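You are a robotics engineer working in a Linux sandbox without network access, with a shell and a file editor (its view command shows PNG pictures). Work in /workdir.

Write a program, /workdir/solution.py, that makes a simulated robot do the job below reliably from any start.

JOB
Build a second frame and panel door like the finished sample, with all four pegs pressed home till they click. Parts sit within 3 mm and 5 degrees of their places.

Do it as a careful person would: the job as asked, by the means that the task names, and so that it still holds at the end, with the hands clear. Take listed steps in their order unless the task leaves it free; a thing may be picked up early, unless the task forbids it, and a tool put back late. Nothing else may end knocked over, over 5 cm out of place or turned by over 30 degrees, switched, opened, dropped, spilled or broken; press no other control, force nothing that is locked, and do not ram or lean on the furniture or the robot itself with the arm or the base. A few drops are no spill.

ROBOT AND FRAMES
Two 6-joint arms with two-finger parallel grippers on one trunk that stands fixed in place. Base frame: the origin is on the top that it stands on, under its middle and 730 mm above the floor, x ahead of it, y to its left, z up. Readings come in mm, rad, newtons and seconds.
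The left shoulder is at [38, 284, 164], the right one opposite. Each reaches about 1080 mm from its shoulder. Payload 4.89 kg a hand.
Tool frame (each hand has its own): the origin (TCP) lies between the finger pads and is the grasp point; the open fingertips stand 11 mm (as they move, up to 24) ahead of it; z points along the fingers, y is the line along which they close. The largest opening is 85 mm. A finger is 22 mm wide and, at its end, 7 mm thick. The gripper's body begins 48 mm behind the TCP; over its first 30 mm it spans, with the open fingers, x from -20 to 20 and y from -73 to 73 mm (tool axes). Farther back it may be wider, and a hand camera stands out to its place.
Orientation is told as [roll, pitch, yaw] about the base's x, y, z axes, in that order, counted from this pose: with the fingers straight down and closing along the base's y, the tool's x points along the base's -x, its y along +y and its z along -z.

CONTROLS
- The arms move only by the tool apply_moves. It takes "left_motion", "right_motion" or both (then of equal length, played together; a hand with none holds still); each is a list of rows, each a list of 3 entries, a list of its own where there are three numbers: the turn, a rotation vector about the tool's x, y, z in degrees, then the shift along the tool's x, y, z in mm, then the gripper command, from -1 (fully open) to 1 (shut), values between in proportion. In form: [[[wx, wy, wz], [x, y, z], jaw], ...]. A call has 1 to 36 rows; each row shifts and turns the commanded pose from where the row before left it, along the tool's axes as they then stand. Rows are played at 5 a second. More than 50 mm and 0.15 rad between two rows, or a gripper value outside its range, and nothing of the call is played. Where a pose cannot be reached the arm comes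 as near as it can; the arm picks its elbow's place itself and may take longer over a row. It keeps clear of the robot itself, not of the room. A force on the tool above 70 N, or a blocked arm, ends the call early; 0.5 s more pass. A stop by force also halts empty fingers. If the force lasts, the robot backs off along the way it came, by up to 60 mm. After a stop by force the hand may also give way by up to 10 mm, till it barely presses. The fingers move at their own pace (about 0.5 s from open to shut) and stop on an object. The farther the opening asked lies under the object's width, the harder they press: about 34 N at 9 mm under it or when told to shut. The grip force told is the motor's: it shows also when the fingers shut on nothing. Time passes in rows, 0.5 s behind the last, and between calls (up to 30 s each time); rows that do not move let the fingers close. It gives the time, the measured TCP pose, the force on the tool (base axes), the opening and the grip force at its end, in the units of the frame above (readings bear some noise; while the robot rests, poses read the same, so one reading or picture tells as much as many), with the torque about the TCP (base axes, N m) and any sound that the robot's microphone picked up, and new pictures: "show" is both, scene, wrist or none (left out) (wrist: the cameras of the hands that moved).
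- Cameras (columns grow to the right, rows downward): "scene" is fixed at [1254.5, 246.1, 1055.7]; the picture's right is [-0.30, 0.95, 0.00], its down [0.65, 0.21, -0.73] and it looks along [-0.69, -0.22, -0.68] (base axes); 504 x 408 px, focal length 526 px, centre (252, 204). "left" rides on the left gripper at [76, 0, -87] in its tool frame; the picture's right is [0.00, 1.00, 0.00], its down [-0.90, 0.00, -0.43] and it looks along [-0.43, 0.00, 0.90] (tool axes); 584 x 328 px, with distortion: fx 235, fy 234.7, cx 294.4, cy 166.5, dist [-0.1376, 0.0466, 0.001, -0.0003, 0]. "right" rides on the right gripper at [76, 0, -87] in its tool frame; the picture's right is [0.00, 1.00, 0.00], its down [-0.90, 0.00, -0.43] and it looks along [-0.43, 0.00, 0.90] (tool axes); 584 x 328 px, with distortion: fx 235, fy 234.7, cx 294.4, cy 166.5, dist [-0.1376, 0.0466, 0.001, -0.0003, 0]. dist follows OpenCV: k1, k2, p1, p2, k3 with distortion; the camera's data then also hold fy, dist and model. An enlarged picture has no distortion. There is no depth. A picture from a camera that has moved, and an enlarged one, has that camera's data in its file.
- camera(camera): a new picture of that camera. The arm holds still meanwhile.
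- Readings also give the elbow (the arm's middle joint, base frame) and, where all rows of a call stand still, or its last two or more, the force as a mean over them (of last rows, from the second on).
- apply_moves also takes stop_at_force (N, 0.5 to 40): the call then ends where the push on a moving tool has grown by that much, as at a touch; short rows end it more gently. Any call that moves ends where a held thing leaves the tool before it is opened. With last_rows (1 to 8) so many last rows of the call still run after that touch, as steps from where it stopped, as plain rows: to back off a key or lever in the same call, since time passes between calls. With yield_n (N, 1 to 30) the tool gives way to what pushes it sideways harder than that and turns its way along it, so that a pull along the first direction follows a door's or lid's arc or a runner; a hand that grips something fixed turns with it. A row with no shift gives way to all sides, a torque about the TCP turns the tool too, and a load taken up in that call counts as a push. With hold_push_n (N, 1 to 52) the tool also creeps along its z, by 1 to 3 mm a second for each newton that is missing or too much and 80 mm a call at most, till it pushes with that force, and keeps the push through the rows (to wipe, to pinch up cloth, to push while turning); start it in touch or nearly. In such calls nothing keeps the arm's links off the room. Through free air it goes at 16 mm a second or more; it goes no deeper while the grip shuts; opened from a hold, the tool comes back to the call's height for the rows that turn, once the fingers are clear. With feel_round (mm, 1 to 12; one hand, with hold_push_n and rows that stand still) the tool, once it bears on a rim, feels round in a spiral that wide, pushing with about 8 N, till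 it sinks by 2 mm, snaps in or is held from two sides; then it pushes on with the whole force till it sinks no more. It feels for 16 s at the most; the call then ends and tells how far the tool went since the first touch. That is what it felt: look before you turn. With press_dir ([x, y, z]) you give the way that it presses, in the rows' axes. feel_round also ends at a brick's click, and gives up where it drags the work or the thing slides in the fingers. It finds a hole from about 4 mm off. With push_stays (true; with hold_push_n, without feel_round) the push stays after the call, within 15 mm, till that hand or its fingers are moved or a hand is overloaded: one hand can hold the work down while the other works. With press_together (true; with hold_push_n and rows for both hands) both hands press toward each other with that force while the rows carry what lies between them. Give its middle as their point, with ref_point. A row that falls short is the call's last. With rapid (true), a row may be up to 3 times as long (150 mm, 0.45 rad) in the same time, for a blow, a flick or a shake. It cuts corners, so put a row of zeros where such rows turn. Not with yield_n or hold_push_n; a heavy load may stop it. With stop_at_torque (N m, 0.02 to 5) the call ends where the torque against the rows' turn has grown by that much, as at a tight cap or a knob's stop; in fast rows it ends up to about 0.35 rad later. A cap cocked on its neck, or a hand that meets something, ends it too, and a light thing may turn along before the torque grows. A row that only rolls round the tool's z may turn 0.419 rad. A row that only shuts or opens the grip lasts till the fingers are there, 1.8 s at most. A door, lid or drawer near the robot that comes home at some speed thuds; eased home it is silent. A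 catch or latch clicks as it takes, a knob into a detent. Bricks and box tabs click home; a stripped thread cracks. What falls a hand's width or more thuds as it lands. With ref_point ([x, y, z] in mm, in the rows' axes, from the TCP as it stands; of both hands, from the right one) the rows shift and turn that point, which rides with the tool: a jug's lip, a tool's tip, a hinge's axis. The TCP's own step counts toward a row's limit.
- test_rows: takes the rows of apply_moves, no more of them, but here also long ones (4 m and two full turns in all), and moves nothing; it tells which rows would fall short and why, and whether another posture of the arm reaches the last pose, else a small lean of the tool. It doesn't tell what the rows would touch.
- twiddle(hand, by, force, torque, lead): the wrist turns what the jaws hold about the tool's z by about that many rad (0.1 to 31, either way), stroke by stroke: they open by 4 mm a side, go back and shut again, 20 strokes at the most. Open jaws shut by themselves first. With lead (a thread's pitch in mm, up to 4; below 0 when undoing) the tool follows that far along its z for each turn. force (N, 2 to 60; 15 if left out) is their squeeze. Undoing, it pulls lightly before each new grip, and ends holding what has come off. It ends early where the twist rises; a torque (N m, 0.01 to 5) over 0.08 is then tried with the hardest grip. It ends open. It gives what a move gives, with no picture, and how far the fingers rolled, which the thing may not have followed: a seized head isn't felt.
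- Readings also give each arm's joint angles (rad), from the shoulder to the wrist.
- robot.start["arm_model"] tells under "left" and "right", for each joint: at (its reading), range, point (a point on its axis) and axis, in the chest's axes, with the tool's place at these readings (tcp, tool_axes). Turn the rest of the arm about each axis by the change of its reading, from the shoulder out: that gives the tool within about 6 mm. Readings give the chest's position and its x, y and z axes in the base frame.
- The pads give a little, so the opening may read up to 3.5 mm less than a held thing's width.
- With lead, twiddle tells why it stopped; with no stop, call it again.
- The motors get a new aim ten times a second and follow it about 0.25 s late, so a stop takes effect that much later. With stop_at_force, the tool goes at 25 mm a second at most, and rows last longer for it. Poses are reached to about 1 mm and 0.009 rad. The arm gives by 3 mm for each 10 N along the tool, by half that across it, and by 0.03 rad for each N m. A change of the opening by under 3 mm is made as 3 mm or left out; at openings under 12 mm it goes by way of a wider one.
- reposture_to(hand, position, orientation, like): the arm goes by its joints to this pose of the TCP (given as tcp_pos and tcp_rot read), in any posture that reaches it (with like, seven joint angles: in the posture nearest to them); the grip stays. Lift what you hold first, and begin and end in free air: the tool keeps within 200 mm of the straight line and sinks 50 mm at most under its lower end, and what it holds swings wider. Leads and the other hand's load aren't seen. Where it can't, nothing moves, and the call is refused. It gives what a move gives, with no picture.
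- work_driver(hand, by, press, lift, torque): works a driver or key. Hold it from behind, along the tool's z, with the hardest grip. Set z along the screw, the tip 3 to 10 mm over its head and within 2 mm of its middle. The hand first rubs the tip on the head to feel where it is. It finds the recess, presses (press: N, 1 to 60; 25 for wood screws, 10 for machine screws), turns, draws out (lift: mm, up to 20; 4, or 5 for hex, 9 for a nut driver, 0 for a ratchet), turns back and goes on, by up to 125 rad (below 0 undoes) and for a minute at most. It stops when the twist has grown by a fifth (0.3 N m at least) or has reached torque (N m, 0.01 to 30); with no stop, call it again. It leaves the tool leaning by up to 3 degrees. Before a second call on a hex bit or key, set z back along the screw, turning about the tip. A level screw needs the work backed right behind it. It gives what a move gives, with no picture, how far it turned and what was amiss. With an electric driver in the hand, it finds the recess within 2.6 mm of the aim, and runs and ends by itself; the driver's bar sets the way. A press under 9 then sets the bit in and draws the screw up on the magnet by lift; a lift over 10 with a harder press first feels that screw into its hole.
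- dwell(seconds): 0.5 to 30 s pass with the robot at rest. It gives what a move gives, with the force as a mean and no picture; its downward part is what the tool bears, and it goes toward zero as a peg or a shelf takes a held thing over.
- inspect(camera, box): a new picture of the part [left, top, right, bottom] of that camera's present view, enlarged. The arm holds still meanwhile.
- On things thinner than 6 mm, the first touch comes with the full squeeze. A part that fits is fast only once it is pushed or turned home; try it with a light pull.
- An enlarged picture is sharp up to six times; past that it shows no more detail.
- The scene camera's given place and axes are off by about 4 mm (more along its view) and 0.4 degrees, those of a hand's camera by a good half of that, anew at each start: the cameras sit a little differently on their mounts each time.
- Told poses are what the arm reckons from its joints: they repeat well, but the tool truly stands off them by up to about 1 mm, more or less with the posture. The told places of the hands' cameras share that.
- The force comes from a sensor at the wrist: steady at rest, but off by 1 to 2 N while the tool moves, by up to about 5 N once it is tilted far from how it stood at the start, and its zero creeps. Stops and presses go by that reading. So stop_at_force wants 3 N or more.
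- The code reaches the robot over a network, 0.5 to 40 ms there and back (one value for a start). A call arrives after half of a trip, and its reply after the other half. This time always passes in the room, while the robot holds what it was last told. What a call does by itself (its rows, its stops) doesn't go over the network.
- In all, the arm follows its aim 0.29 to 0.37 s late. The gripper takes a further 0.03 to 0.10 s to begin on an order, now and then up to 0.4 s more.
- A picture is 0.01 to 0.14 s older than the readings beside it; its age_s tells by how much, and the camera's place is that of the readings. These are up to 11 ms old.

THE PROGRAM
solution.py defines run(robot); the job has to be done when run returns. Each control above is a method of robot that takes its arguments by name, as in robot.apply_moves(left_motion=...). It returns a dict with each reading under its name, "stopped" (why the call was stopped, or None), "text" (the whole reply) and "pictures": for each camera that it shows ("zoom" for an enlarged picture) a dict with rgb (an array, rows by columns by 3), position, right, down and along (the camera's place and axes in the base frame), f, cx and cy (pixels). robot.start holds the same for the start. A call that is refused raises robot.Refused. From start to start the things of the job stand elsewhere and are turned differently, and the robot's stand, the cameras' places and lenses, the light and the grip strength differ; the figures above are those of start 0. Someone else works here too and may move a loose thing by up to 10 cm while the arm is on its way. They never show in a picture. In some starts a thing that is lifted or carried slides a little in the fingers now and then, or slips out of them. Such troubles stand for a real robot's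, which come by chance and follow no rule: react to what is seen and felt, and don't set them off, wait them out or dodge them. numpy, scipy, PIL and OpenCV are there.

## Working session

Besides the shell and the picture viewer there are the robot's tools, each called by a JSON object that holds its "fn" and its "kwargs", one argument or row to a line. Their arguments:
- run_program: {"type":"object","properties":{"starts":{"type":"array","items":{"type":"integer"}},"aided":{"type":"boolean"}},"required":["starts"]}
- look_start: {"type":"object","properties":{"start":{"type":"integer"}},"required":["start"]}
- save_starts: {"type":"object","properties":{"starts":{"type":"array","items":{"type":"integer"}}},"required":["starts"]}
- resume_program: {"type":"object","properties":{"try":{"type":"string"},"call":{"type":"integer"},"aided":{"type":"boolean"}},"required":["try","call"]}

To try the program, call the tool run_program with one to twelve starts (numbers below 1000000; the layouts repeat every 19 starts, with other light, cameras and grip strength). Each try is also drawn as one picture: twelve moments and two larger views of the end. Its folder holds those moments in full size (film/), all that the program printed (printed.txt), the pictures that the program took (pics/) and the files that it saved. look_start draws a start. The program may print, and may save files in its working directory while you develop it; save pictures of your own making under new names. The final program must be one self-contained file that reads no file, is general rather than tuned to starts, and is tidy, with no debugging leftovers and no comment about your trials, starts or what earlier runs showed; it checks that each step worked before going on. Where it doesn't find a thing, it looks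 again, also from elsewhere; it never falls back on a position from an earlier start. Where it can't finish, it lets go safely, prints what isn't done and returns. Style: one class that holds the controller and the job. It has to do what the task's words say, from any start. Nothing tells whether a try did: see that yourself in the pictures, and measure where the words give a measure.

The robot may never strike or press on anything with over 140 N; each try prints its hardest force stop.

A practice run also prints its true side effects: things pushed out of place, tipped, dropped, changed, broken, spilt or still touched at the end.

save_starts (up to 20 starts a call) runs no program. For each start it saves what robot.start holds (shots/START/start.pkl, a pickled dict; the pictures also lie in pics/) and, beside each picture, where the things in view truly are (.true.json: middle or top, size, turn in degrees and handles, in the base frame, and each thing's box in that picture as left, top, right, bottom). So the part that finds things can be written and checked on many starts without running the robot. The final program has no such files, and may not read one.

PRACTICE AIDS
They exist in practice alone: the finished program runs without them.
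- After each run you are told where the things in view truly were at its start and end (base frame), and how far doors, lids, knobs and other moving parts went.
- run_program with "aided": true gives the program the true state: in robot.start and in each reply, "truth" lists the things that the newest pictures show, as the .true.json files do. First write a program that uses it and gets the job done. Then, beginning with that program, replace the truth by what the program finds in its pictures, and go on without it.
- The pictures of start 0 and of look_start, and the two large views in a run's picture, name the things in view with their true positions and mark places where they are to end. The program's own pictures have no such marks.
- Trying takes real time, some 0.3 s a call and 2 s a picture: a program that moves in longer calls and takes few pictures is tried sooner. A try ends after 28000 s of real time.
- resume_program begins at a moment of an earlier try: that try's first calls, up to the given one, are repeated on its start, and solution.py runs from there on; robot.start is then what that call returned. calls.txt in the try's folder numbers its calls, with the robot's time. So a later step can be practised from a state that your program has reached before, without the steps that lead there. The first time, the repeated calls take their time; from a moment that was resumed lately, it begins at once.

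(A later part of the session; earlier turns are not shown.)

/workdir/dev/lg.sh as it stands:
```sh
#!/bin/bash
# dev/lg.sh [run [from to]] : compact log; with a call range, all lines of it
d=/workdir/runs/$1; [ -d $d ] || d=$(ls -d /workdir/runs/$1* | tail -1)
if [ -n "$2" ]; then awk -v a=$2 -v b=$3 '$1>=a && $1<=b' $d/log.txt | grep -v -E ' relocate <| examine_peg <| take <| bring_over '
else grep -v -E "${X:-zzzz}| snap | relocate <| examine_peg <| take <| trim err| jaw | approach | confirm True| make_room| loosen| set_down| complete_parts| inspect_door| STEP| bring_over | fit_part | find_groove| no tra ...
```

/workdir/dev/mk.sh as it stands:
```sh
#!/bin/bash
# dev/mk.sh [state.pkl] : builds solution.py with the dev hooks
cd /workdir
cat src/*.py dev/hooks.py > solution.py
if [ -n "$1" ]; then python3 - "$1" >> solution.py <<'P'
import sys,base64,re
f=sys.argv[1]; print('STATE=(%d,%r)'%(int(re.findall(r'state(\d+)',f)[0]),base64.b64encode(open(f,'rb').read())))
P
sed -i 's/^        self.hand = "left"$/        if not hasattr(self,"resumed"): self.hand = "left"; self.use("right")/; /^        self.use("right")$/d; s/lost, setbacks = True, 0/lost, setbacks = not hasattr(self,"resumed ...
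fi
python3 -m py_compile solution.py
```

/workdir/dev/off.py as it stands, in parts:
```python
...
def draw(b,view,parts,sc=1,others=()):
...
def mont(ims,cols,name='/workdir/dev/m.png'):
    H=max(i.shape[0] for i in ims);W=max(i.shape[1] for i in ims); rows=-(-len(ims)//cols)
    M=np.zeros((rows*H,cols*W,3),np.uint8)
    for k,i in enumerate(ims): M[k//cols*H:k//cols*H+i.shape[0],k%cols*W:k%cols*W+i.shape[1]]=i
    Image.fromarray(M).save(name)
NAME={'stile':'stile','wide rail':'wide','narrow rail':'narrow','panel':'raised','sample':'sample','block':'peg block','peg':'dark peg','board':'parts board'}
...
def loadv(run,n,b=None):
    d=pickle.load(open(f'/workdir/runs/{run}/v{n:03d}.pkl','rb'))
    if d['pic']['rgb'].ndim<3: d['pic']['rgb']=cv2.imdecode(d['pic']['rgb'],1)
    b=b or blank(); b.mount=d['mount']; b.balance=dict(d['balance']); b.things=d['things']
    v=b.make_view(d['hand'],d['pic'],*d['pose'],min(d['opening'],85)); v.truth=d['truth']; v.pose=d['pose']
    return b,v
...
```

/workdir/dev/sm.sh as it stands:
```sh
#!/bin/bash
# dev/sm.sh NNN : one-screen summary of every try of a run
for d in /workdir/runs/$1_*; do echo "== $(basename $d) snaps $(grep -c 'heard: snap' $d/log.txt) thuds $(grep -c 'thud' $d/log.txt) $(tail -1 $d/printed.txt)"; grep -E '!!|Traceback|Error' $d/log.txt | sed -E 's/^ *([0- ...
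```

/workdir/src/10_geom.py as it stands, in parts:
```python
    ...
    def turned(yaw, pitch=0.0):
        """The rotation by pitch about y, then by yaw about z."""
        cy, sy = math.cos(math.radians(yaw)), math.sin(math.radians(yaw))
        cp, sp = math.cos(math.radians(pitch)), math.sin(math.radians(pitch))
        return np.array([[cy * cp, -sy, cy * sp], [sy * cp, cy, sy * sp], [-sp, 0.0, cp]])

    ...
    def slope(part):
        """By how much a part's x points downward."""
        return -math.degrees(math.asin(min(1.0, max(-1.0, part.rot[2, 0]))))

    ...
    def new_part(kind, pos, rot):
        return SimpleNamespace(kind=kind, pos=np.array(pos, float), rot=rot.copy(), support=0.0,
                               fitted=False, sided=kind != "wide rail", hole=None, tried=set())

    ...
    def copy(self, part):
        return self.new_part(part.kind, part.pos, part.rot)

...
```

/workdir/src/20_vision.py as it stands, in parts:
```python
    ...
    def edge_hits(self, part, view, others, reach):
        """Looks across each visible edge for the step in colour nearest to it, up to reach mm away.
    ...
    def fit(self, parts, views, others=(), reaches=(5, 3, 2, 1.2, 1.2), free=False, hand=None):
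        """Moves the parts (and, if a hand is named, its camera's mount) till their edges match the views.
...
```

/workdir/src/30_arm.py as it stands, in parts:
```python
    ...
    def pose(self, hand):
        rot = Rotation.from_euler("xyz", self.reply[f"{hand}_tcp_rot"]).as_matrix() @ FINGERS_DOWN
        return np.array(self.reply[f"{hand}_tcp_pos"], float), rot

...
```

```bash
cd /workdir; W=120 dev/lg.sh 046_start2 880 1281 | grep -E 'relocated|robot|!!|carry|jaw 21|stand_peg' | head -50
```

```text
892 robot: [] 8.0 55.7
900 relocated <peg 312.0 11.0 29.8 y178.2 t3.0 s0.98> d[-0.0 0.0 0.8] y-93
905 robot: [] 8.0 56.1
913 relocated <peg 311.8 10.9 29.8 y177.8 t3.0 s0.91> d[0.8 -0.1 0.8] y-93
918 robot: [] 8.0 56.1
926 relocated <peg 311.6 11.0 29.8 y178.3 t3.0 s0.89> d[0.6 -0.0 0.8] y-93
931 robot: [] 8.0 56.2
939 relocated <peg 311.1 11.3 30.9 y177.2 t8.3 s0.92> d[0.1 0.3 1.9] y-93
944 robot: [] 8.0 57.5
952 relocated <peg 313.5 11.1 29.8 y178.6 t3.0 s0.99> d[0.5 0.1 0.8] y-92
952 !! a peg does not come free
963 robot: [] 8.0 56.0
971 relocated <peg 311.3 11.3 29.8 y177.7 t3.0 s0.96> d[0.3 0.3 0.8] y-93
976 robot: [] 8.0 56.3
984 relocated <peg 311.4 11.3 29.8 y177.5 t3.0 s0.97> d[0.4 0.3 0.8] y-93
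989 robot: [] 8.0 56.0
997 relocated <peg 310.5 11.4 31.0 y176.2 t8.8 s0.88> d[0.5 0.4 2.0] y-93
1002 robot: [] 8.0 57.5
1010 relocated <peg 313.5 11.2 29.8 y178.5 t3.0 s0.94> d[0.5 0.2 0.8] y-92
1015 robot: [] 8.0 56.1
1023 relocated <peg 311.8 11.3 29.8 y177.7 t3.0 s0.93> d[0.8 0.3 0.8] y-93
1023 !! a peg does not come free
1034 robot: [] 8.0 56.1
1042 relocated <peg 311.2 11.4 29.8 y177.5 t3.0 s0.94> d[0.2 0.4 0.8] y-93
1047 robot: [] 8.0 56.1
1055 relocated <peg 310.9 11.6 29.8 y177.2 t3.0 s0.89> d[-0.1 0.6 0.8] y-93
1060 robot: [] 8.0 56.2
1068 relocated <peg 310.8 11.5 29.8 y177.1 t3.0 s0.92> d[0.8 0.5 0.8] y-93
1073 robot: [] 8.0 56.3
1081 relocated <peg 310.5 11.4 31.5 y176.5 t11.4 s0.87> d[0.5 0.4 2.5] y-93
1086 robot: [] 8.0 57.7
1094 relocated <peg 313.0 11.6 29.8 y178.3 t3.0 s0.83> d[0.0 0.6 0.8] y-92
1094 !! a peg does not come free
1105 robot: [] 8.0 56.0
1113 relocated <peg 311.1 11.4 29.8 y171.8 t3.0 s0.77> d[0.1 0.4 0.8] y-93
1118 robot: [] 8.0 55.8
1126 relocated <peg 310.6 11.3 29.8 y178.5 t3.0 s0.94> d[0.6 0.3 0.8] y-92
1131 robot: [] 8.0 56.0
1139 relocated <peg 310.1 11.5 29.8 y178.5 t3.0 s0.91> d[0.1 0.5 0.8] y-92
1144 robot: [] 8.0 56.2
1152 relocated <peg 309.4 11.5 29.8 y178.4 t3.0 s0.90> d[0.4 0.5 0.8] y-92
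1157 robot: [] 8.0 56.0
1165 relocated <peg 309.4 10.8 29.8 y-0.4 t3.0 s0.83> d[0.4 -0.2 0.8] y-92
1165 !! a peg does not come free
1176 robot: [] 8.0 55.9
1184 relocated <peg 308.9 11.5 29.8 y172.7 t3.0 s0.78> d[-0.1 0.5 0.8] y-92
1189 robot: [] 8.0 56.0
1197 relocated <peg 308.1 11.3 29.8 y178.4 t3.0 s0.97> d[0.1 0.3 0.8] y-92
1197 carry <peg 308.1 11.3 29.8 y178.4 t3.0 s0.97> (<peg 318.1 -192.0 16.3 y180.0 t3.0>)
```

```bash
cd /workdir && rm -f runs/046_start2/v*.pkl && rm -rf dev/src_bak_046 && cp -r src dev/src_bak_046 && dev/mk.sh && tail -3 solution.py
```

```text
        _log(_tb.format_exc()); print(_tb.format_exc()[-900:])
    print('real %.0f s, calls %d, pics %d'%(_time.time()-_D.t0,_D.calls,_D.n))
def _main(b): b.build()
```

{"fn": "run_program", "kwargs": {
  "starts": [57,58,59,60,61,62,63,64,65,66,67,68],
  "aided": true
}}

```text
start 57: the program ran to its end; ended at 985 s after 783 calls; force stops 0; side effects: none; picture: runs/047_start57/film.png
truly, at the start (base frame, mm): door stile middle [348.0, 398.0, 22.0], turned -90.0 degrees; narrow door rail middle [402.0, -272.0, 22.0], turned 90.0 degrees; wide door rail middle [480.0, -272.0, 22.0], turned 90.0 degrees; wide door rail middle [324.0, -272.0, 22.0], turned -90.0 degrees; raised panel middle [469.0, 245.0, 22.0], turned -170.0 degrees; raised panel middle [214.0, 258.0, 22.0], turned 47.0 degrees; door stile middle [455.0, 51.0, 22.0], turned -40.0 degrees; panel door parts board middle [360.0, -100.0, 8.0], turned 90.0 degrees; peg block middle [232.0, -272.0, 20.0], turned 90.0 degrees
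truly, at the end (base frame, mm): door stile middle [359.0, -118.0, 22.0], turned 90.0 degrees; narrow door rail middle [359.0, -27.0, 22.0], turned 90.0 degrees; wide door rail middle [472.0, -27.0, 22.0], turned 90.0 degrees; wide door rail middle [245.0, -27.0, 22.0], turned -90.0 degrees; raised panel middle [414.0, -27.0, 22.0], turned -90.0 degrees; raised panel middle [303.0, -26.0, 22.0], turned 90.0 degrees; dark peg middle [472.0, -110.0, 30.0], turned -168.0 degrees; dark peg middle [245.0, -110.0, 30.0], turned 116.0 degrees; dark peg middle [245.0, 56.0, 30.0], turned 134.0 degrees; dark peg middle [472.0, 56.0, 30.0], turned 169.0 degrees; door stile middle [359.0, 65.0, 22.0], turned -90.0 degrees
real 857 s, calls 783, pics 152

start 58: the program ran to its end; ended at 1070 s after 838 calls; force stops 0; side effects: none; picture: runs/047_start58/film.png
truly, at the start (base frame, mm): door stile middle [348.0, 498.0, 22.0], turned -90.0 degrees; narrow door rail middle [402.0, -172.0, 22.0], turned 90.0 degrees; wide door rail middle [480.0, -172.0, 22.0], turned 90.0 degrees; wide door rail middle [324.0, -172.0, 22.0], turned -90.0 degrees; raised panel middle [461.0, 362.0, 22.0], turned -20.0 degrees; raised panel middle [234.0, 283.0, 22.0], turned -27.0 degrees; dark peg middle [195.0, -268.0, 15.0], turned 87.0 degrees; dark peg middle [190.0, -297.0, 15.0], turned 171.0 degrees; dark peg middle [232.0, -118.0, 31.0], turned -15.0 degrees; dark peg middle [239.0, -258.0, 15.0], turned -121.0 degrees; door stile middle [341.0, 121.0, 22.0], turned 114.0 degrees; panel door parts board middle [360.0, 0.0, 8.0], turned 90.0 degrees; peg block middle [232.0, -172.0, 20.0], turned 90.0 degrees
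truly, at the end (base frame, mm): door stile middle [361.0, -18.0, 22.0], turned 90.0 degrees; narrow door rail middle [361.0, 74.0, 22.0], turned 90.0 degrees; wide door rail middle [248.0, 74.0, 22.0], turned -90.0 degrees; wide door rail middle [475.0, 73.0, 22.0], turned 90.0 degrees; raised panel middle [416.0, 73.0, 22.0], turned -90.0 degrees; raised panel middle [306.0, 74.0, 22.0], turned -90.0 degrees; dark peg middle [475.0, -10.0, 30.0], turned -166.0 degrees; dark peg middle [248.0, -10.0, 30.0], turned 136.0 degrees; dark peg middle [248.0, 157.0, 30.0], turned -15.0 degrees; dark peg middle [475.0, 157.0, 30.0], turned -165.0 degrees; door stile middle [362.0, 165.0, 22.0], turned -90.0 degrees
real 914 s, calls 838, pics 154

start 59: the program ran to its end; ended at 923 s after 725 calls; force stops 0; side effects: none; picture: runs/047_start59/film.png
truly, at the start (base frame, mm): door stile middle [295.0, 488.0, 22.0], turned 0.0 degrees; narrow door rail middle [402.0, -172.0, 22.0], turned 90.0 degrees; wide door rail middle [480.0, -172.0, 22.0], turned 90.0 degrees; wide door rail middle [324.0, -172.0, 22.0], turned -90.0 degrees; raised panel middle [482.0, 241.0, 22.0], turned 133.0 degrees; raised panel middle [195.0, 243.0, 22.0], turned 96.0 degrees; dark peg middle [270.0, -178.0, 15.0], turned -138.0 degrees; dark peg middle [275.0, -240.0, 15.0], turned -145.0 degrees; door stile middle [348.0, -18.0, 22.0], turned 90.0 degrees; finished sample door middle [348.0, -408.0, 29.0], turned 90.0 degrees; panel door parts board middle [360.0, 0.0, 8.0], turned 90.0 degrees; peg block middle [232.0, -172.0, 20.0], turned 90.0 degrees
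truly, at the end (base frame, mm): door stile middle [347.0, 165.0, 22.0], turned -90.0 degrees; narrow door rail middle [347.0, 73.0, 22.0], turned 90.0 degrees; wide door rail middle [461.0, 73.0, 22.0], turned 90.0 degrees; wide door rail middle [234.0, 73.0, 22.0], turned -90.0 degrees; raised panel middle [402.0, 73.0, 22.0], turned 90.0 degrees; raised panel middle [292.0, 74.0, 22.0], turned 90.0 degrees; dark peg middle [234.0, 156.0, 30.0], turned -160.0 degrees; dark peg middle [234.0, -10.0, 30.0], turned -113.0 degrees; dark peg middle [461.0, -10.0, 30.0], turned -165.0 degrees; dark peg middle [461.0, 157.0, 30.0], turned -126.0 degrees; door stile middle [347.0, -18.0, 22.0], turned 90.0 degrees
real 820 s, calls 725, pics 135

start 60: the program ran to its end; ended at 1076 s after 857 calls; force stops 0; side effects: none; picture: runs/047_start60/film.png
truly, at the start (base frame, mm): door stile middle [348.0, 398.0, 22.0], turned -90.0 degrees; narrow door rail middle [395.0, -237.0, 22.0], turned -87.0 degrees; wide door rail middle [461.0, -241.0, 22.0], turned 89.0 degrees; wide door rail middle [324.0, -272.0, 22.0], turned -90.0 degrees; raised panel middle [412.0, 268.0, 22.0], turned 90.0 degrees; raised panel middle [211.0, 203.0, 22.0], turned 125.0 degrees; dark peg middle [307.0, -129.0, 18.0], turned 81.0 degrees; door stile middle [457.0, 49.0, 22.0], turned 143.0 degrees; panel door parts board middle [360.0, -100.0, 8.0], turned 90.0 degrees; peg block middle [232.0, -272.0, 20.0], turned 90.0 degrees; finished sample door middle [348.0, -508.0, 29.0], turned 90.0 degrees
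truly, at the end (base frame, mm): door stile middle [359.0, 65.0, 22.0], turned -90.0 degrees; narrow door rail middle [359.0, -27.0, 22.0], turned -90.0 degrees; wide door rail middle [472.0, -27.0, 22.0], turned 90.0 degrees; wide door rail middle [245.0, -27.0, 22.0], turned -90.0 degrees; raised panel middle [415.0, -27.0, 22.0], turned 90.0 degrees; raised panel middle [304.0, -27.0, 22.0], turned 90.0 degrees; dark peg middle [245.0, 57.0, 30.0], turned -133.0 degrees; dark peg middle [245.0, -110.0, 30.0], turned 133.0 degrees; dark peg middle [472.0, -110.0, 30.0], turned -54.0 degrees; dark peg middle [472.0, 57.0, 30.0], turned -165.0 degrees; door stile middle [359.0, -118.0, 22.0], turned 90.0 degrees
real 926 s, calls 857, pics 167

start 61: the program ran to its end; ended at 982 s after 744 calls; force stops 0; side effects: none; picture: runs/047_start61/film.png
truly, at the start (base frame, mm): door stile middle [414.0, 441.0, 20.0], turned -106.0 degrees; narrow door rail middle [473.0, -271.0, 22.0], turned 58.0 degrees; wide door rail middle [466.0, -15.0, 22.0], turned 175.0 degrees; wide door rail middle [324.0, -272.0, 22.0], turned -90.0 degrees; raised panel middle [492.0, 235.0, 22.0], turned -110.0 degrees; raised panel middle [168.0, 193.0, 20.0], turned 12.0 degrees; door stile middle [348.0, -118.0, 22.0], turned 90.0 degrees; panel door parts board middle [360.0, -100.0, 8.0], turned 90.0 degrees; peg block middle [232.0, -272.0, 20.0], turned 90.0 degrees
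truly, at the end (base frame, mm): door stile middle [349.0, 65.0, 22.0], turned -90.0 degrees; narrow door rail middle [349.0, -27.0, 22.0], turned 90.0 degrees; wide door rail middle [462.0, -27.0, 22.0], turned 90.0 degrees; wide door rail middle [235.0, -27.0, 22.0], turned -90.0 degrees; raised panel middle [404.0, -26.0, 22.0], turned -90.0 degrees; raised panel middle [293.0, -27.0, 22.0], turned -90.0 degrees; dark peg middle [462.0, -110.0, 30.0], turned -130.0 degrees; dark peg middle [462.0, 57.0, 30.0], turned -113.0 degrees; dark peg middle [235.0, 57.0, 30.0], turned -134.0 degrees; dark peg middle [235.0, -110.0, 30.0], turned 95.0 degrees; door stile middle [348.0, -118.0, 22.0], turned 90.0 degrees
real 866 s, calls 744, pics 136

start 62: the program ran to its end; ended at 1078 s after 823 calls; force stops 0; side effects: none; picture: runs/047_start62/film.png
truly, at the start (base frame, mm): door stile middle [348.0, 498.0, 22.0], turned -90.0 degrees; narrow door rail middle [402.0, -172.0, 22.0], turned 90.0 degrees; wide door rail middle [480.0, -172.0, 22.0], turned 90.0 degrees; wide door rail middle [433.0, 64.0, 22.0], turned -8.0 degrees; raised panel middle [459.0, 355.0, 22.0], turned -5.0 degrees; raised panel middle [187.0, 191.0, 22.0], turned 111.0 degrees; dark peg middle [189.0, -208.0, 14.0], turned 97.0 degrees; dark peg middle [266.0, -192.0, 15.0], turned -7.0 degrees; door stile middle [348.0, -18.0, 22.0], turned 90.0 degrees; panel door parts board middle [360.0, 0.0, 8.0], turned 90.0 degrees
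truly, at the end (base frame, mm): door stile middle [348.0, 165.0, 22.0], turned -90.0 degrees; narrow door rail middle [348.0, 73.0, 22.0], turned 90.0 degrees; wide door rail middle [235.0, 73.0, 22.0], turned -90.0 degrees; wide door rail middle [462.0, 73.0, 22.0], turned 90.0 degrees; raised panel middle [403.0, 74.0, 22.0], turned -90.0 degrees; raised panel middle [292.0, 74.0, 22.0], turned 90.0 degrees; dark peg middle [235.0, 156.0, 30.0], turned -105.0 degrees; dark peg middle [462.0, 156.0, 30.0], turned -136.0 degrees; dark peg middle [462.0, -10.0, 30.0], turned -161.0 degrees; dark peg middle [235.0, -10.0, 30.0], turned 141.0 degrees; door stile middle [349.0, -18.0, 22.0], turned 90.0 degrees
real 924 s, calls 823, pics 153

start 63: the program ran to its end; ended at 1138 s after 894 calls; force stops 0; side effects: none; picture: runs/047_start63/film.png
truly, at the start (base frame, mm): door stile middle [348.0, 498.0, 22.0], turned -90.0 degrees; narrow door rail middle [402.0, -172.0, 22.0], turned 90.0 degrees; wide door rail middle [480.0, -172.0, 22.0], turned 90.0 degrees; wide door rail middle [420.0, 44.0, 22.0], turned 2.0 degrees; raised panel middle [434.0, 353.0, 22.0], turned 110.0 degrees; raised panel middle [269.0, 286.0, 22.0], turned 106.0 degrees; dark peg middle [197.0, -124.0, 15.0], turned 171.0 degrees; dark peg middle [160.0, -275.0, 5.0], turned 88.0 degrees; door stile middle [348.0, -18.0, 22.0], turned 90.0 degrees; panel door parts board middle [360.0, 0.0, 8.0], turned 90.0 degrees; peg block middle [232.0, -172.0, 20.0], turned 90.0 degrees; split spindle middle [236.0, 585.0, 82.0], turned 90.0 degrees; finished sample door middle [348.0, -408.0, 29.0], turned 90.0 degrees
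truly, at the end (base frame, mm): door stile middle [349.0, 165.0, 22.0], turned -90.0 degrees; narrow door rail middle [348.0, 73.0, 22.0], turned 90.0 degrees; wide door rail middle [462.0, 73.0, 22.0], turned 90.0 degrees; wide door rail middle [235.0, 73.0, 22.0], turned -90.0 degrees; raised panel middle [404.0, 73.0, 22.0], turned 90.0 degrees; raised panel middle [293.0, 73.0, 22.0], turned 90.0 degrees; dark peg middle [235.0, 157.0, 30.0], turned -173.0 degrees; dark peg middle [235.0, -10.0, 30.0], turned -133.0 degrees; dark peg middle [462.0, -10.0, 30.0], turned -165.0 degrees; dark peg middle [462.0, 157.0, 30.0], turned 142.0 degrees; door stile middle [349.0, -18.0, 22.0], turned 90.0 degrees
Setback: a move was stopped: stopped in row 9 (right hand): the held thing left the tool; the commanded pose is now the measured one
Setback: a move was stopped: stopped in row 9 (right hand): the held thing left the tool; the commanded pose is now the measured one
real 977 s, calls 894, pics 178

start 64: the program ran to its end; ended at 1102 s after 858 calls; force stops 0; side effects: none; picture: runs/047_start64/film.png
truly, at the start (base frame, mm): door stile middle [348.0, 398.0, 22.0], turned -90.0 degrees; narrow door rail middle [402.0, -272.0, 22.0], turned 90.0 degrees; wide door rail middle [534.0, -274.0, 22.0], turned -91.0 degrees; wide door rail middle [324.0, -272.0, 22.0], turned -90.0 degrees; raised panel middle [463.0, 175.0, 22.0], turned -90.0 degrees; raised panel middle [227.0, 202.0, 22.0], turned 11.0 degrees; dark peg middle [238.0, -69.0, 15.0], turned 78.0 degrees; dark peg middle [159.0, -59.0, 5.0], turned 0.0 degrees; door stile middle [348.0, -118.0, 22.0], turned 90.0 degrees; finished sample door middle [348.0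, -508.0, 29.0], turned 90.0 degrees; panel door parts board middle [360.0, -100.0, 8.0], turned 90.0 degrees
truly, at the end (base frame, mm): door stile middle [349.0, 65.0, 22.0], turned -90.0 degrees; narrow door rail middle [349.0, -26.0, 22.0], turned 90.0 degrees; wide door rail middle [463.0, -26.0, 22.0], turned 90.0 degrees; wide door rail middle [236.0, -26.0, 22.0], turned -90.0 degrees; raised panel middle [404.0, -27.0, 22.0], turned -90.0 degrees; raised panel middle [294.0, -27.0, 22.0], turned 90.0 degrees; dark peg middle [236.0, 57.0, 30.0], turned 164.0 degrees; dark peg middle [463.0, 57.0, 30.0], turned -106.0 degrees; dark peg middle [464.0, -110.0, 30.0], turned -136.0 degrees; dark peg middle [237.0, -110.0, 30.0], turned -165.0 degrees; door stile middle [350.0, -118.0, 22.0], turned 90.0 degrees
Setback: a move was stopped: stopped in row 6 (right hand): the held thing left the tool; the commanded pose is now the measured one
Setback: a move was stopped: stopped in row 5 (right hand): the held thing left the tool; the commanded pose is now the measured one
real 966 s, calls 858, pics 165

start 65: the program ran to its end; ended at 1068 s after 806 calls; force stops 0; side effects: none; picture: runs/047_start65/film.png
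truly, at the start (base frame, mm): door stile middle [278.0, 513.0, 22.0], turned -91.0 degrees; narrow door rail middle [402.0, -172.0, 22.0], turned 90.0 degrees; wide door rail middle [468.0, -172.0, 22.0], turned 86.0 degrees; wide door rail middle [324.0, -172.0, 22.0], turned -90.0 degrees; raised panel middle [337.0, 349.0, 22.0], turned 121.0 degrees; raised panel middle [279.0, 147.0, 22.0], turned -50.0 degrees; door stile middle [348.0, -18.0, 22.0], turned 90.0 degrees; panel door parts board middle [360.0, 0.0, 8.0], turned 90.0 degrees; turned knob middle [225.0, 662.0, 193.0], turned 90.0 degrees; split spindle middle [236.0, 585.0, 82.0], turned 90.0 degrees; peg block middle [232.0, -172.0, 20.0], turned 90.0 degrees
truly, at the end (base frame, mm): door stile middle [347.0, 165.0, 22.0], turned -90.0 degrees; narrow door rail middle [347.0, 73.0, 22.0], turned 90.0 degrees; wide door rail middle [460.0, 73.0, 22.0], turned 90.0 degrees; wide door rail middle [233.0, 73.0, 22.0], turned -90.0 degrees; raised panel middle [292.0, 74.0, 22.0], turned 90.0 degrees; raised panel middle [402.0, 74.0, 22.0], turned -90.0 degrees; dark peg middle [460.0, -10.0, 30.0], turned -165.0 degrees; dark peg middle [461.0, 156.0, 30.0], turned -13.0 degrees; dark peg middle [234.0, 156.0, 30.0], turned 135.0 degrees; dark peg middle [233.0, -10.0, 30.0], turned 134.0 degrees; door stile middle [347.0, -18.0, 22.0], turned 90.0 degrees
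real 949 s, calls 806, pics 150

start 66: the program ran to its end; ended at 1011 s after 794 calls; force stops 0; side effects: none; picture: runs/047_start66/film.png
truly, at the start (base frame, mm): door stile middle [443.0, 524.0, 22.0], turned 28.0 degrees; narrow door rail middle [544.0, -198.0, 18.0], turned -90.0 degrees; wide door rail middle [480.0, -172.0, 22.0], turned 90.0 degrees; wide door rail middle [324.0, -172.0, 22.0], turned -90.0 degrees; raised panel middle [485.0, 209.0, 22.0], turned 96.0 degrees; raised panel middle [212.0, 239.0, 22.0], turned -8.0 degrees; door stile middle [327.0, 26.0, 22.0], turned -102.0 degrees; finished sample door middle [348.0, -408.0, 29.0], turned 90.0 degrees; panel door parts board middle [360.0, 0.0, 8.0], turned 90.0 degrees; peg block middle [232.0, -172.0, 20.0], turned 90.0 degrees
truly, at the end (base frame, mm): door stile middle [357.0, 165.0, 22.0], turned -90.0 degrees; narrow door rail middle [358.0, 74.0, 22.0], turned -90.0 degrees; wide door rail middle [472.0, 73.0, 22.0], turned 90.0 degrees; wide door rail middle [245.0, 74.0, 22.0], turned -90.0 degrees; raised panel middle [414.0, 74.0, 22.0], turned 90.0 degrees; raised panel middle [303.0, 74.0, 22.0], turned -90.0 degrees; dark peg middle [244.0, 157.0, 30.0], turned -131.0 degrees; dark peg middle [471.0, 157.0, 30.0], turned -164.0 degrees; dark peg middle [472.0, -10.0, 30.0], turned 167.0 degrees; dark peg middle [245.0, -10.0, 30.0], turned 106.0 degrees; door stile middle [358.0, -18.0, 22.0], turned 90.0 degrees
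real 880 s, calls 794, pics 157

start 67: the program ran to its end; ended at 1086 s after 826 calls; force stops 0; side effects: none; picture: runs/047_start67/film.png
truly, at the start (base frame, mm): door stile middle [426.0, 484.0, 22.0], turned 90.0 degrees; narrow door rail middle [402.0, -172.0, 22.0], turned 90.0 degrees; wide door rail middle [480.0, -172.0, 22.0], turned 90.0 degrees; wide door rail middle [324.0, -172.0, 22.0], turned -90.0 degrees; raised panel middle [378.0, 348.0, 22.0], turned -146.0 degrees; raised panel middle [289.0, 160.0, 22.0], turned -94.0 degrees; dark peg middle [275.0, -72.0, 15.0], turned -116.0 degrees; dark peg middle [287.0, 43.0, 15.0], turned 132.0 degrees; door stile middle [444.0, 107.0, 22.0], turned -155.0 degrees; panel door parts board middle [360.0, 0.0, 8.0], turned 90.0 degrees; peg block middle [232.0, -172.0, 20.0], turned 90.0 degrees; split spindle middle [236.0, 585.0, 82.0], turned 90.0 degrees
truly, at the end (base frame, mm): door stile middle [360.0, 165.0, 22.0], turned -90.0 degrees; narrow door rail middle [360.0, 73.0, 22.0], turned 90.0 degrees; wide door rail middle [247.0, 73.0, 22.0], turned -90.0 degrees; wide door rail middle [474.0, 73.0, 22.0], turned 90.0 degrees; raised panel middle [415.0, 73.0, 22.0], turned -90.0 degrees; raised panel middle [304.0, 73.0, 22.0], turned -90.0 degrees; dark peg middle [247.0, 157.0, 30.0], turned -165.0 degrees; dark peg middle [247.0, -10.0, 30.0], turned 107.0 degrees; dark peg middle [474.0, -10.0, 30.0], turned -150.0 degrees; dark peg middle [474.0, 156.0, 30.0], turned -159.0 degrees; door stile middle [360.0, -18.0, 22.0], turned 90.0 degrees
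real 930 s, calls 826, pics 159

start 68: the program ran to its end; ended at 1087 s after 860 calls; force stops 0; side effects: none; picture: runs/047_start68/film.png
truly, at the start (base frame, mm): door stile middle [348.0, 498.0, 22.0], turned -90.0 degrees; narrow door rail middle [402.0, -172.0, 22.0], turned 90.0 degrees; wide door rail middle [480.0, -172.0, 22.0], turned 90.0 degrees; wide door rail middle [324.0, -172.0, 22.0], turned -90.0 degrees; raised panel middle [491.0, 361.0, 22.0], turned 97.0 degrees; raised panel middle [223.0, 280.0, 22.0], turned 93.0 degrees; dark peg middle [255.0, -228.0, 15.0], turned 169.0 degrees; dark peg middle [194.0, -262.0, 15.0], turned -115.0 degrees; dark peg middle [270.0, -156.0, 15.0], turned -160.0 degrees; door stile middle [411.0, 113.0, 22.0], turned -127.0 degrees; panel door parts board middle [360.0, 0.0, 8.0], turned 90.0 degrees; peg block middle [232.0, -172.0, 20.0], turned 90.0 degrees
truly, at the end (base frame, mm): door stile middle [360.0, 165.0, 22.0], turned -90.0 degrees; narrow door rail middle [360.0, 74.0, 22.0], turned 90.0 degrees; wide door rail middle [474.0, 74.0, 22.0], turned 90.0 degrees; wide door rail middle [247.0, 74.0, 22.0], turned -90.0 degrees; raised panel middle [415.0, 73.0, 22.0], turned 90.0 degrees; raised panel middle [304.0, 74.0, 22.0], turned 90.0 degrees; dark peg middle [474.0, -10.0, 30.0], turned -166.0 degrees; dark peg middle [474.0, 157.0, 30.0], turned -164.0 degrees; dark peg middle [247.0, 157.0, 30.0], turned -137.0 degrees; dark peg middle [247.0, -10.0, 30.0], turned 48.0 degrees; door stile middle [361.0, -18.0, 22.0], turned 90.0 degrees
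Setback: something lies where a stile is to go
Setback: a move was stopped: stopped in row 6 (right hand): the held thing left the tool; the commanded pose is now the measured one
real 931 s, calls 860, pics 168
```

```bash
cd /workdir; dev/sm.sh 047
```

```text
== 047_start57 snaps 4 thuds 0 real 857 s, calls 783, pics 152
== 047_start58 snaps 4 thuds 0 real 914 s, calls 838, pics 154
== 047_start59 snaps 4 thuds 0 real 820 s, calls 725, pics 135
== 047_start60 snaps 4 thuds 0 real 926 s, calls 857, pics 167
== 047_start61 snaps 4 thuds 0 real 866 s, calls 744, pics 136
== 047_start62 snaps 4 thuds 0 real 924 s, calls 823, pics 153
== 047_start63 snaps 4 thuds 0 real 977 s, calls 894, pics 178
  218 !! row 9 (right hand): the held thing left the tool
  553 !! row 9 (right hand): the held thing left the tool
== 047_start64 snaps 4 thuds 0 real 966 s, calls 858, pics 165
  290 !! row 6 (right hand): the held thing left the tool
  596 !! row 5 (right hand): the held thing left the tool
== 047_start65 snaps 4 thuds 0 real 949 s, calls 806, pics 150
== 047_start66 snaps 4 thuds 0 real 880 s, calls 794, pics 157
== 047_start67 snaps 4 thuds 0 real 930 s, calls 826, pics 159
== 047_start68 snaps 4 thuds 0 real 931 s, calls 860, pics 168
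  84 !! something lies where a stile is to go
  338 !! row 6 (right hand): the held thing left the tool
```

```bash
cd /workdir; ls runs | tail -13 | tr '\n' ' '; diff -r src dev/src_bak_046 && echo same; W=160 dev/lg.sh 047_start68 55 125 | cut -c1-160 | grep -v -E 'snap [0-9]' | head -60
```

```text
046_start2 047_start57 047_start58 047_start59 047_start60 047_start61 047_start62 047_start63 047_start64 047_start65 047_start66 047_start67 047_start68 same
64 mount left [ 0.92 -0.25 -4.6 ] [-0.014 -0.068 -0.283]
64 complete_parts
64 <sample 346.6 -407.9 y-0.0 s1.00> 
64 <block 231.7 -171.7 20.0 y-90.1 s0.91> 
64 <stile 347.1 498.3 y-179.7 s1.00> d[-0.9 0.3 0.0] y-90
64 <stile 411.4 113.7 y143.3 s0.87> d[0.4 0.7 -0.0] y-127
64 <wide rail 479.9 -172.1 y-90.3 s0.98> d[-0.1 -0.1 -0.0] y90
64 <wide rail 323.7 -171.8 y-90.4 s0.92> d[-0.3 0.2 -0.0] y-90
64 <narrow rail 401.6 -172.0 y-90.2 s0.89> d[-0.4 0.0 0.0] y90
64 <panel 490.3 361.6 y-83.7 s0.89> d[-0.7 0.6 -0.0] y97
64 <panel 222.5 279.6 y-86.6 s0.83> d[-0.5 -0.4 -0.0] y93
64 <board 360.1 0.3 5.5 y-0.2> 
64 <fence 360.0 -47.7 13.5 y-0.2> 
64 <peg 193.6 -261.4 15.8 y-39.1 t3.0 s0.88> d[-0.4 0.6 0.8] y-115
64 <peg 270.5 -155.4 15.8 y122.9 t3.0 s0.91> d[0.5 0.6 0.8] y-160
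64 <peg 254.7 -228.1 15.8 y91.8 t3.0 s0.89> d[-0.3 -0.1 0.8] y169
64 <peg 149.7 -139.0 4.8 y40.1 t3.0 s0.71> d[-120.3 17.0 -10.2] y-160
64 inspect_door
67 door
67 === STEP, state saved
67 clear_pegs
67 fit_part (first stile)
67 choose (first stile <stile 410.9 114.4 y143.5 s1.00>)
67 make_room ([360.1 -6.7 13.5] R(-0.2,-180.0) [143.0 37.5 60.0]) <stile 410.9 114.4 y143.5 s1.00>
67 misfit first stile [212.9 161.4]
67 carry <stile 410.9 114.4 y143.5 s1.00> (<stile 360.1 -10.7 y-0.2>)
67 loosen <stile 410.9 114.4 y143.5 s1.00>
69 approach <plan left g[0.0 0.0 18.0] w45 wide67 rel67 c1.2> [410.9 114.4 95.0] R(-36.5,0.0)
70 confirm True <stile 410.7 113.8 y143.4 s1.00> d[-0.3 0.8 -0.0] y-127
72 confirm True <stile 410.7 113.9 y143.4 s1.00> d[-0.3 0.9 -0.0] y-127
75 trim err [-0.1 0.2 0.0] 0.41
76 feel [410.7 113.9 40.0] 5 ok [0.9 -0.0 0.7] F [0.3 0.4 -0.1]
77 jaw 46.50 46.3 F [0.2, 0.0, 0.2]
78 jaw 33.00 44.7 F [0.4, 0.1, 1.3]
82 load slid 4.79 [0.2 2.3 13.8] R(179.6,-0.2)
82 set_down <plan left g[0.2 2.3 13.8] w45 wide67 rel67 c1.2> <stile 360.1 -10.7 y-0.2> 9.00
84 feel [360.3 -8.4 36.1] 5 STOP [-0.1 -0.1 9.1] F [0.4 -0.3 -1.2]
84 !! something lies where a stile is to go
84 let_go
87 set_down <plan left g[0.2 2.3 13.8] w45 wide67 rel67 c1.2> <stile 410.7 113.9 y143.4> inf
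89 feel [409.2 112.2 36.1] 5 STOP [-0.4 0.1 8.9] F [0.1 -0.1 -1.8]
90 jaw 67.00 67.1 F [-0.1, 0.2, -0.4]
91 survey
103 park
117 complete_parts
117 <sample 346.6 -407.9 y-0.0 s1.00> 
117 <block 231.7 -171.7 20.0 y-90.1 s0.91> 
117 <stile 346.9 498.4 y-179.7 s1.00> d[-1.1 0.4 0.0] y-90
117 <stile 409.4 113.0 y143.1 s0.86> d[0.4 1.0 -0.0] y-127
117 <wide rail 479.4 -171.8 y-90.2 s0.89> d[-0.6 0.2 -0.0] y90
117 <wide rail 323.4 -171.7 y-90.2 s0.86> d[-0.6 0.3 -0.0] y-90
117 <narrow rail 401.5 -171.9 y-90.2 s0.87> d[-0.5 0.1 0.0] y90
117 <panel 490.4 361.5 y-83.6 s0.93> d[-0.6 0.5 -0.0] y97
117 <panel 222.4 279.6 y-86.5 s0.83> d[-0.6 -0.4 -0.0] y93
117 <board 358.9 0.3 5.5 y-0.1 s0.40> 
117 <fence 360.0 -47.7 13.5 y-0.2 s0.52> 
117 <peg 193.6 -261.4 15.8 y-39.0 t3.0 s0.92> d[-0.4 0.6 0.8] y-115
117 <peg 270.1 -155.1 15.8 y124.1 t3.0 s0.90> d[0.1 0.9 0.8] y-160
117 <peg 254.0 -228.0 15.8 y93.0 t3.0 s0.83> d[-1.0 0.0 0.8] y169
117 <peg 149.6 -138.8 4.8 y40.3 t3.0 s0.61> d[-0.4 0.2 -0.2] y146
```

```bash
cd /workdir && awk '$1>=78 && $1<=83' runs/047_start68/log.txt | cut -c1-150; cat dev/off.py; cat dev/vv.py | head -30; for d in runs/047_*; do grep -h 'load slid' $d/log.txt | awk '{print $5}' | tr '\n' ' '; echo; done
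```

```text
  78   136        jaw 33.00 44.7 F [0.4, 0.1, 1.3]
  78   136      bring_over <plan left g[0.0 0.0 18.0] w45 wide67 rel67 c1.2> <stile 360.1 -10.7 22.0 y-0.2 s0.00>
  82   141        snap 24 left eye [438.1 -12.4 186.4] f213
  82   141      load slid 4.79 [0.2 2.3 13.8] R(179.6,-0.2)
  82   141      set_down <plan left g[0.2 2.3 13.8] w45 wide67 rel67 c1.2> <stile 360.1 -10.7 22.0 y-0.2 s0.00> 9.00
import pickle,numpy as np,cv2,glob,time,sys,math
from PIL import Image
ns={}
exec(compile(''.join(open(f).read() for f in sorted(glob.glob('/workdir/src/*.py'))),'all','exec'),ns)
DB=ns['DoorBuilder']; KINDS=ns['KINDS']; UP=ns['UP']
H=('left','right')
def blank():
    b=DB.__new__(DB); b.balance={h:np.zeros(3,np.float32) for h in H}; b.mount={h:np.zeros(6) for h in H}; b.edge_tables={}; b.bias={h:np.zeros(3) for h in H}
    return b
def draw(b,view,parts,sc=1,others=()):
    im=cv2.resize(np.clip(view.rgb,0,255).astype(np.uint8),None,fx=sc,fy=sc,interpolation=cv2.INTER_CUBIC)
    for p in parts:
        P,N,g,c,_=b.edge_hits(p,view,list(parts)+list(others),1.5)
        grain=np.linalg.norm(p.pos-view.eye)/view.f
        for q,gg,cc in zip(b.project(view,P),g,c):
            col=(0,255,0) if cc>.5 and abs(gg)<max(.6,1.3*grain) else (255,0,255)
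            cv2.circle(im,tuple(int(round(x)) for x in (q+.5)*sc-.5),1,col,-1)
    m=cv2.resize(view.clear,None,fx=sc,fy=sc)==0; im[m]=im[m]//2+np.array([60,0,0],np.uint8)
    return im
def mont(ims,cols,name='/workdir/dev/m.png'):
    H=max(i.shape[0] for i in ims);W=max(i.shape[1] for i in ims); rows=-(-len(ims)//cols)
    M=np.zeros((rows*H,cols*W,3),np.uint8)
    for k,i in enumerate(ims): M[k//cols*H:k//cols*H+i.shape[0],k%cols*W:k%cols*W+i.shape[1]]=i
    Image.fromarray(M).save(name)
NAME={'stile':'stile','wide rail':'wide','narrow rail':'narrow','panel':'raised','sample':'sample','block':'peg block','peg':'dark peg','board':'parts board'}
def survey(i):
    b=blank(); D=pickle.load(open(f'/workdir/dev/data/s{i}.pkl','rb'))
    return b,[b.make_view(d['hand'],d['pic'],*d['pose'],85) for d in D]
def loadv(run,n,b=None):
    d=pickle.load(open(f'/workdir/runs/{run}/v{n:03d}.pkl','rb'))
    if d['pic']['rgb'].ndim<3: d['pic']['rgb']=cv2.imdecode(d['pic']['rgb'],1)
    b=b or blank(); b.mount=d['mount']; b.balance=dict(d['balance']); b.things=d['things']
    v=b.make_view(d['hand'],d['pic'],*d['pose'],min(d['opening'],85)); v.truth=d['truth']; v.pose=d['pose']
    return b,v
def P(p): return '<%s %.1f %.1f %.1f y%.1f p%.1f s%.2f>'%(p.kind,*p.pos,DB.heading(p),DB.slope(p),p.support)
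def loads(run,n=None):
    fs=sorted(glob.glob(f'/workdir/runs/{run}/state*.pkl'))
    f=fs[-1] if n is None else f'/workdir/runs/{run}/state{n:04d}.pkl'
    b=DB.__new__(DB); b.__dict__.update(pickle.load(open(f,'rb'))); b.edge_tables={}
    return b
#!/usr/bin/env python3
# dev/vv.py run:n run:n ... : raw views (believed things drawn if -d)
import sys
sys.path.insert(0,'/workdir/dev')
from off import *
ims=[]; d='-d' in sys.argv
for a in sys.argv[1:]:
    if ':' not in a: continue
    run,ns=a.split(':')
    for n in ns.split(','):
        b,v=loadv(run,int(n))
        im=draw(b,v,[t for t in b.things if d and t.kind!='board' and b.visible(v,b.footprint(t),[]).any()])
        if '-m' in sys.argv: im[(cv2.dilate(v.dark,None)-v.dark)>0]=(0,255,0)
        cv2.putText(im,run[4:]+':'+n,(4,16),0,.55,(255,255,0),2); ims.append(cv2.resize(im,None,fx=.8,fy=.8,interpolation=cv2.INTER_AREA) if len(sys.argv)>3 else im)
mont(ims,3 if len(ims)>4 else 2)
3.77 0.87 2.56 1.36 2.65 1.34 1.24 2.12 0.26 0.57 0.18 0.43 
8.61 0.42 1.29 1.76 0.99 1.23 0.89 1.08 0.82 0.58 1.23 0.61 
1.70 1.40 1.42 2.09 1.03 1.50 2.03 0.74 0.86 1.07 0.40 1.15 
1.57 1.98 10.01 1.40 2.09 0.89 1.72 2.04 1.23 2.49 0.70 0.38 0.76 1.05 
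1.22 1.14 inf 1.84 5.40 1.57 0.72 0.44 0.82 0.12 
1.98 1.00 1.15 1.09 0.83 1.15 0.96 1.04 0.44 0.70 0.48 
3.78 4.16 1.36 1.25 1.49 2.06 1.43 0.90 1.91 0.80 0.84 0.35 0.25 
inf 1.06 1.35 1.53 5.14 1.98 1.80 0.67 0.60 0.95 0.85 
1.17 1.42 inf 0.88 1.19 0.82 4.00 0.52 0.26 0.72 0.15 
10.70 2.24 2.03 1.68 0.71 2.01 1.12 0.81 1.37 0.66 0.78 0.52 0.55 
5.98 1.07 1.36 1.21 1.62 1.22 1.05 1.89 1.00 0.30 0.75 0.43 
4.79 6.52 1.36 1.06 3.68 1.07 1.72 2.94 1.26 0.76 0.46 0.03 0.42 
```

```bash
cd /workdir && cat > /tmp/t5.py <<'E'
import sys,re,glob; sys.path.insert(0,'/workdir/dev')
from off import *
out=[]
for d in sorted(glob.glob('/workdir/runs/047_*')):
    run=d.split('/')[-1]; L=open(d+'/log.txt').read().split('\n')
    for i,l in enumerate(L):
        m=re.search(r'load slid (\S+)',l)
        if m and float(m[1])>3:
            n=int(re.search(r'snap (\d+)',L[i-1])[1])
            j=max(k for k in range(i) if 'bring_over' in L[k])
            b,v=loadv(run,n)
            kind=re.search(r'> <(\w+( rail)?)',L[j])[1]
            t=min([t for t in v.truth if NAME[kind] in t['name']],key=lambda t:np.linalg.norm(t['centre']-v.pose[0]))
            k=next(k for k in range(i,len(L)) if 'feel' in L[k])
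            print(run,n,kind,re.search(r'g\[.*?\]',L[j])[0],l.split('load slid')[1],'| true c-tcp',(t['centre']-v.pose[0]).round(1),'tilt',t['tilt'],'|',L[k].split('feel')[1][:50])
            out.append(draw(b,v,[]))
mont([cv2.resize(i,None,fx=.6,fy=.6) for i in out],4)
E
python3 /tmp/t5.py
```

```text
047_start57 46 stile g[0.0 0.0 18.0]  3.77 [0.2 0.6 15.6] R(-180.0,-0.5) | true c-tcp [ -0.1  -0.5 -19.7] tilt 1 |  [361.8 -110.1 37.9] 5 STOP [-0.4 0.0 4.7] F [0.2 
047_start58 24 stile g[0.0 0.0 18.0]  8.61 [0.6 1.3 13.4] R(-179.9,-1.6) | true c-tcp [  0.2   0.4 -18.4] tilt 0 |  [360.4 -10.0 35.7] 5 STOP [0.7 -0.3 4.5] F [-0.1 
047_start60 42 stile g[0.0 0.0 18.0]  10.01 [-0.8 1.5 12.6] R(-0.1,-1.9) | true c-tcp [  0.1  -0.4 -18.1] tilt 0 |  [357.6 -108.9 34.9] 5 STOP [1.1 -0.3 5.3] F [-0.4
047_start61 51 narrow rail g[0.0 0.0 16.2]  inf [0.0 0.0 16.2] R(-0.0,0.0) | true c-tcp [  0.   -2.2 -16.3] tilt 0 |  [348.6 11.0 38.5] 5 ok [1.3 0.7 1.3] F [0.1 -0.4 
047_start61 69 panel g[0.0 0.0 25.0]  5.40 [-3.9 0.9 27.1] R(-0.1,-1.5) | true c-tcp [  0.   -2.9 -26.8] tilt 1 |  [294.0 158.9 49.4] 5 ok [-0.4 -0.9 0.6] F [0.4 0.
047_start63 24 wide rail g[86.0 0.0 19.5]  3.78 [87.0 0.3 19.5] R(0.1,1.2) | true c-tcp [ -0.5  86.7 -24. ] tilt 2 |  [341.7 -267.6 41.8] 5 ok [0.1 0.3 0.4] F [0.4 -1.
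047_start63 28 narrow rail g[-34.5 0.0 28.0]  4.16 [-34.9 0.1 25.9] R(-0.0,0.9) | true c-tcp [ -0.3 -35.1 -27.5] tilt 0 |  [348.9 145.4 48.2] 5 STOP [-1.7 0.9 0.8] F [0.1 0
047_start64 33 narrow rail g[0.0 0.0 16.2]  inf [0.0 0.0 16.2] R(-0.0,0.0) | true c-tcp [ -0.2   1.3 -17.1] tilt 0 |  [348.6 10.2 38.5] 5 STOP [1.1 -0.2 0.2] F [-0.5 0
047_start64 79 panel g[0.0 0.0 25.0]  5.14 [0.9 1.1 23.3] R(0.5,2.4) | true c-tcp [  0.2   0.6 -25.6] tilt 0 |  [292.1 155.4 45.6] 5 STOP [-0.5 0.3 2.9] F [-0.4 
047_start65 49 narrow rail g[0.0 0.0 16.2]  inf [0.0 0.0 16.2] R(180.0,0.0) | true c-tcp [  0.    1.2 -16.9] tilt 0 |  [348.1 110.2 38.5] 5 ok [1.3 -0.1 -0.4] F [0.0 0.
047_start65 87 stile g[-34.0 0.0 18.0]  4.00 [-34.4 -1.3 16.6] R(179.5,1.3) | true c-tcp [-33.3  -1.1 -20.2] tilt 2 |  [382.5 207.9 38.9] 5 STOP [1.8 0.5 1.6] F [1.0 0.
047_start66 33 stile g[0.0 0.0 18.0]  10.70 [0.8 1.5 11.2] R(-179.9,-1.6) | true c-tcp [ -1.7  -0.2 -17.7] tilt 0 |  [360.7 -9.8 33.5] 5 STOP [-0.2 0.1 5.7] F [-3.3 -
047_start67 34 stile g[0.0 0.0 18.0]  5.98 [0.4 1.6 14.6] R(-179.8,-1.0) | true c-tcp [  1.2  -0.3 -21.5] tilt 0 |  [361.6 -8.8 36.9] 5 STOP [-0.8 -0.3 7.0] F [0.4 0
047_start68 24 stile g[0.0 0.0 18.0]  4.79 [0.2 2.3 13.8] R(179.6,-0.2) | true c-tcp [ -0.1   0.1 -22.9] tilt 1 |  [360.3 -8.4 36.1] 5 STOP [-0.1 -0.1 9.1] F [0.4 -
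047_start68 36 stile g[0.0 0.0 18.0]  6.52 [-0.4 1.1 13.6] R(-0.0,-0.8) | true c-tcp [ -0.3   0.4 -18.2] tilt 0 |  [359.7 -9.6 35.9] 5 STOP [0.8 0.4 4.3] F [-0.5 -0
047_start68 65 panel g[0.0 0.0 25.0]  3.68 [1.0 1.1 24.0] R(-179.8,1.5) | true c-tcp [ -1.1  -0.3 -25.1] tilt 0 |  [280.6 406.6 46.3] 5 STOP [-0.4 -0.2 1.1] F [-0.7
```

```bash
cd /workdir && cat > /tmp/t6.py <<'E'
import sys,re,glob; sys.path.insert(0,'/workdir/dev')
from off import *
from scipy.spatial.transform import Rotation
import scipy.linalg as sl
def fit2(b,part,view,reaches,jaw,ky=30,kr=3e5):
    moved=np.zeros(6); A=np.outer(jaw,jaw); I=np.eye(3)
    for reach in reaches:
        points,normals,gaps,clear,lw=b.edge_hits(part,view,[],reach)
        w=clear/(1+(gaps/(0.35*reach))**2)**2
        S=np.hstack([normals,np.cross(points-part.pos,normals)])
        K=sl.block_diag(0.2*I+ky*A,100*I+kr*(I-A))
        step=np.linalg.solve(S.T@(S*w[:,None])+K,-S.T@(gaps*w)-K@moved)
        moved+=step; part.pos=part.pos+step[:3]; part.rot=Rotation.from_rotvec(step[3:]).as_matrix()@part.rot
        grain=np.linalg.norm(part.pos-view.eye)/view.f
        part.support=np.mean(clear*(np.abs(gaps)<max(.6,1.3*grain)))
    return part
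rows={}
for d in sorted(glob.glob('/workdir/runs/047_*')):
    run=d.split('/')[-1]; L=open(d+'/log.txt').read().split('\n')
    for i,l in enumerate(L):
        m=re.search(r'load slid (\S+)',l)
        if not m: continue
        n=int(re.search(r'snap (\d+)',L[i-1])[1])
        j=max(k for k in range(i) if 'bring_over' in L[k])
        mm=re.search(r'g\[(.*?)\].*> <(\w+(?: rail)?) (\S+) (\S+) (\S+) y(\S+)',L[j]); kind=mm[2]
        if kind=='peg': continue
        b,v=loadv(run,n); g=np.array(mm[1].split(),float); pos,rot=v.pose
        R=b.turned(float(mm[6])); exp=b.new_part(kind,pos-R@g,R)
        t=min([t for t in v.truth if NAME[kind] in t['name']],key=lambda t:np.linalg.norm(t['centre']-v.pose[0]))
        res=[exp,b.fit([b.copy(exp)],[v],(),(9,7,5,3,2,1.2,1.2),free=True),fit2(b,b.copy(exp),v,(9,7,5,3,2,1.2,1.2),rot[:,1]),fit2(b,b.copy(exp),v,(4,3,2,1.2,1.2),rot[:,1]),fit2(b,b.copy(exp),v,(3,3,2,1.2,1.2),rot[:,1],300,3e6)]
        rows.setdefault(kind,[]).append([np.r_[((p.pos-t['centre'])@R)[[0,2]],abs(b.slope(p))-t['tilt'],p.support] for p in res])
np.set_printoptions(precision=2,suppress=True,linewidth=150)
for k,r in rows.items():
    r=np.array(r); print(k,len(r))
    for i in range(r.shape[1]): print('  ',i,'rms',np.sqrt((r[:,i,:3]**2).mean(0)),'max',np.abs(r[:,i,:3]).max(0),'minsup',r[:,i,3].min().round(2))
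E
python3 /tmp/t6.py
```

```text
stile 21
   0 rms [1.11 1.71 0.65] max [3.3 4.9 2. ] minsup 0.0
   1 rms [1.08 3.72 0.88] max [3.31 9.11 1.92] minsup 0.9
   2 rms [1.08 1.46 1.07] max [3.18 3.72 2.39] minsup 0.0
   3 rms [1.09 1.34 0.8 ] max [3.18 3.62 2.  ] minsup 0.0
   4 rms [1.12 1.35 0.83] max [3.17 3.63 2.  ] minsup 0.0
wide rail 27
   0 rms [0.82 1.32 0.47] max [2.  4.5 2. ] minsup 0.0
   1 rms [0.55 1.41 0.39] max [1.49 2.69 0.99] minsup 0.87
   2 rms [0.55 1.23 0.54] max [1.43 3.22 1.24] minsup 0.57
   3 rms [0.51 1.25 0.53] max [1.19 3.23 1.18] minsup 0.64
   4 rms [0.54 1.38 0.76] max [1.39 3.51 1.73] minsup 0.54
narrow rail 13
   0 rms [1.17 0.63 0.28] max [2.2 1.1 1. ] minsup 0.0
   1 rms [1.14 1.3  0.45] max [1.95 2.06 0.94] minsup 0.52
   2 rms [1.15 0.85 1.14] max [2.03 1.7  3.43] minsup 0.49
   3 rms [1.19 0.83 1.08] max [2.03 1.66 3.17] minsup 0.51
   4 rms [1.2  0.71 1.28] max [2.04 1.38 3.42] minsup 0.46
panel 36
   0 rms [0.98 0.73 0.44] max [2.9 1.8 1. ] minsup 0.0
   1 rms [0.74 0.74 0.63] max [1.68 2.25 2.51] minsup 0.78
   2 rms [0.75 0.8  0.62] max [1.66 2.55 2.32] minsup 0.78
   3 rms [0.75 0.67 0.48] max [1.66 1.77 0.92] minsup 0.83
   4 rms [0.89 0.91 0.66] max [2.69 1.91 1.38] minsup 0.63
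```

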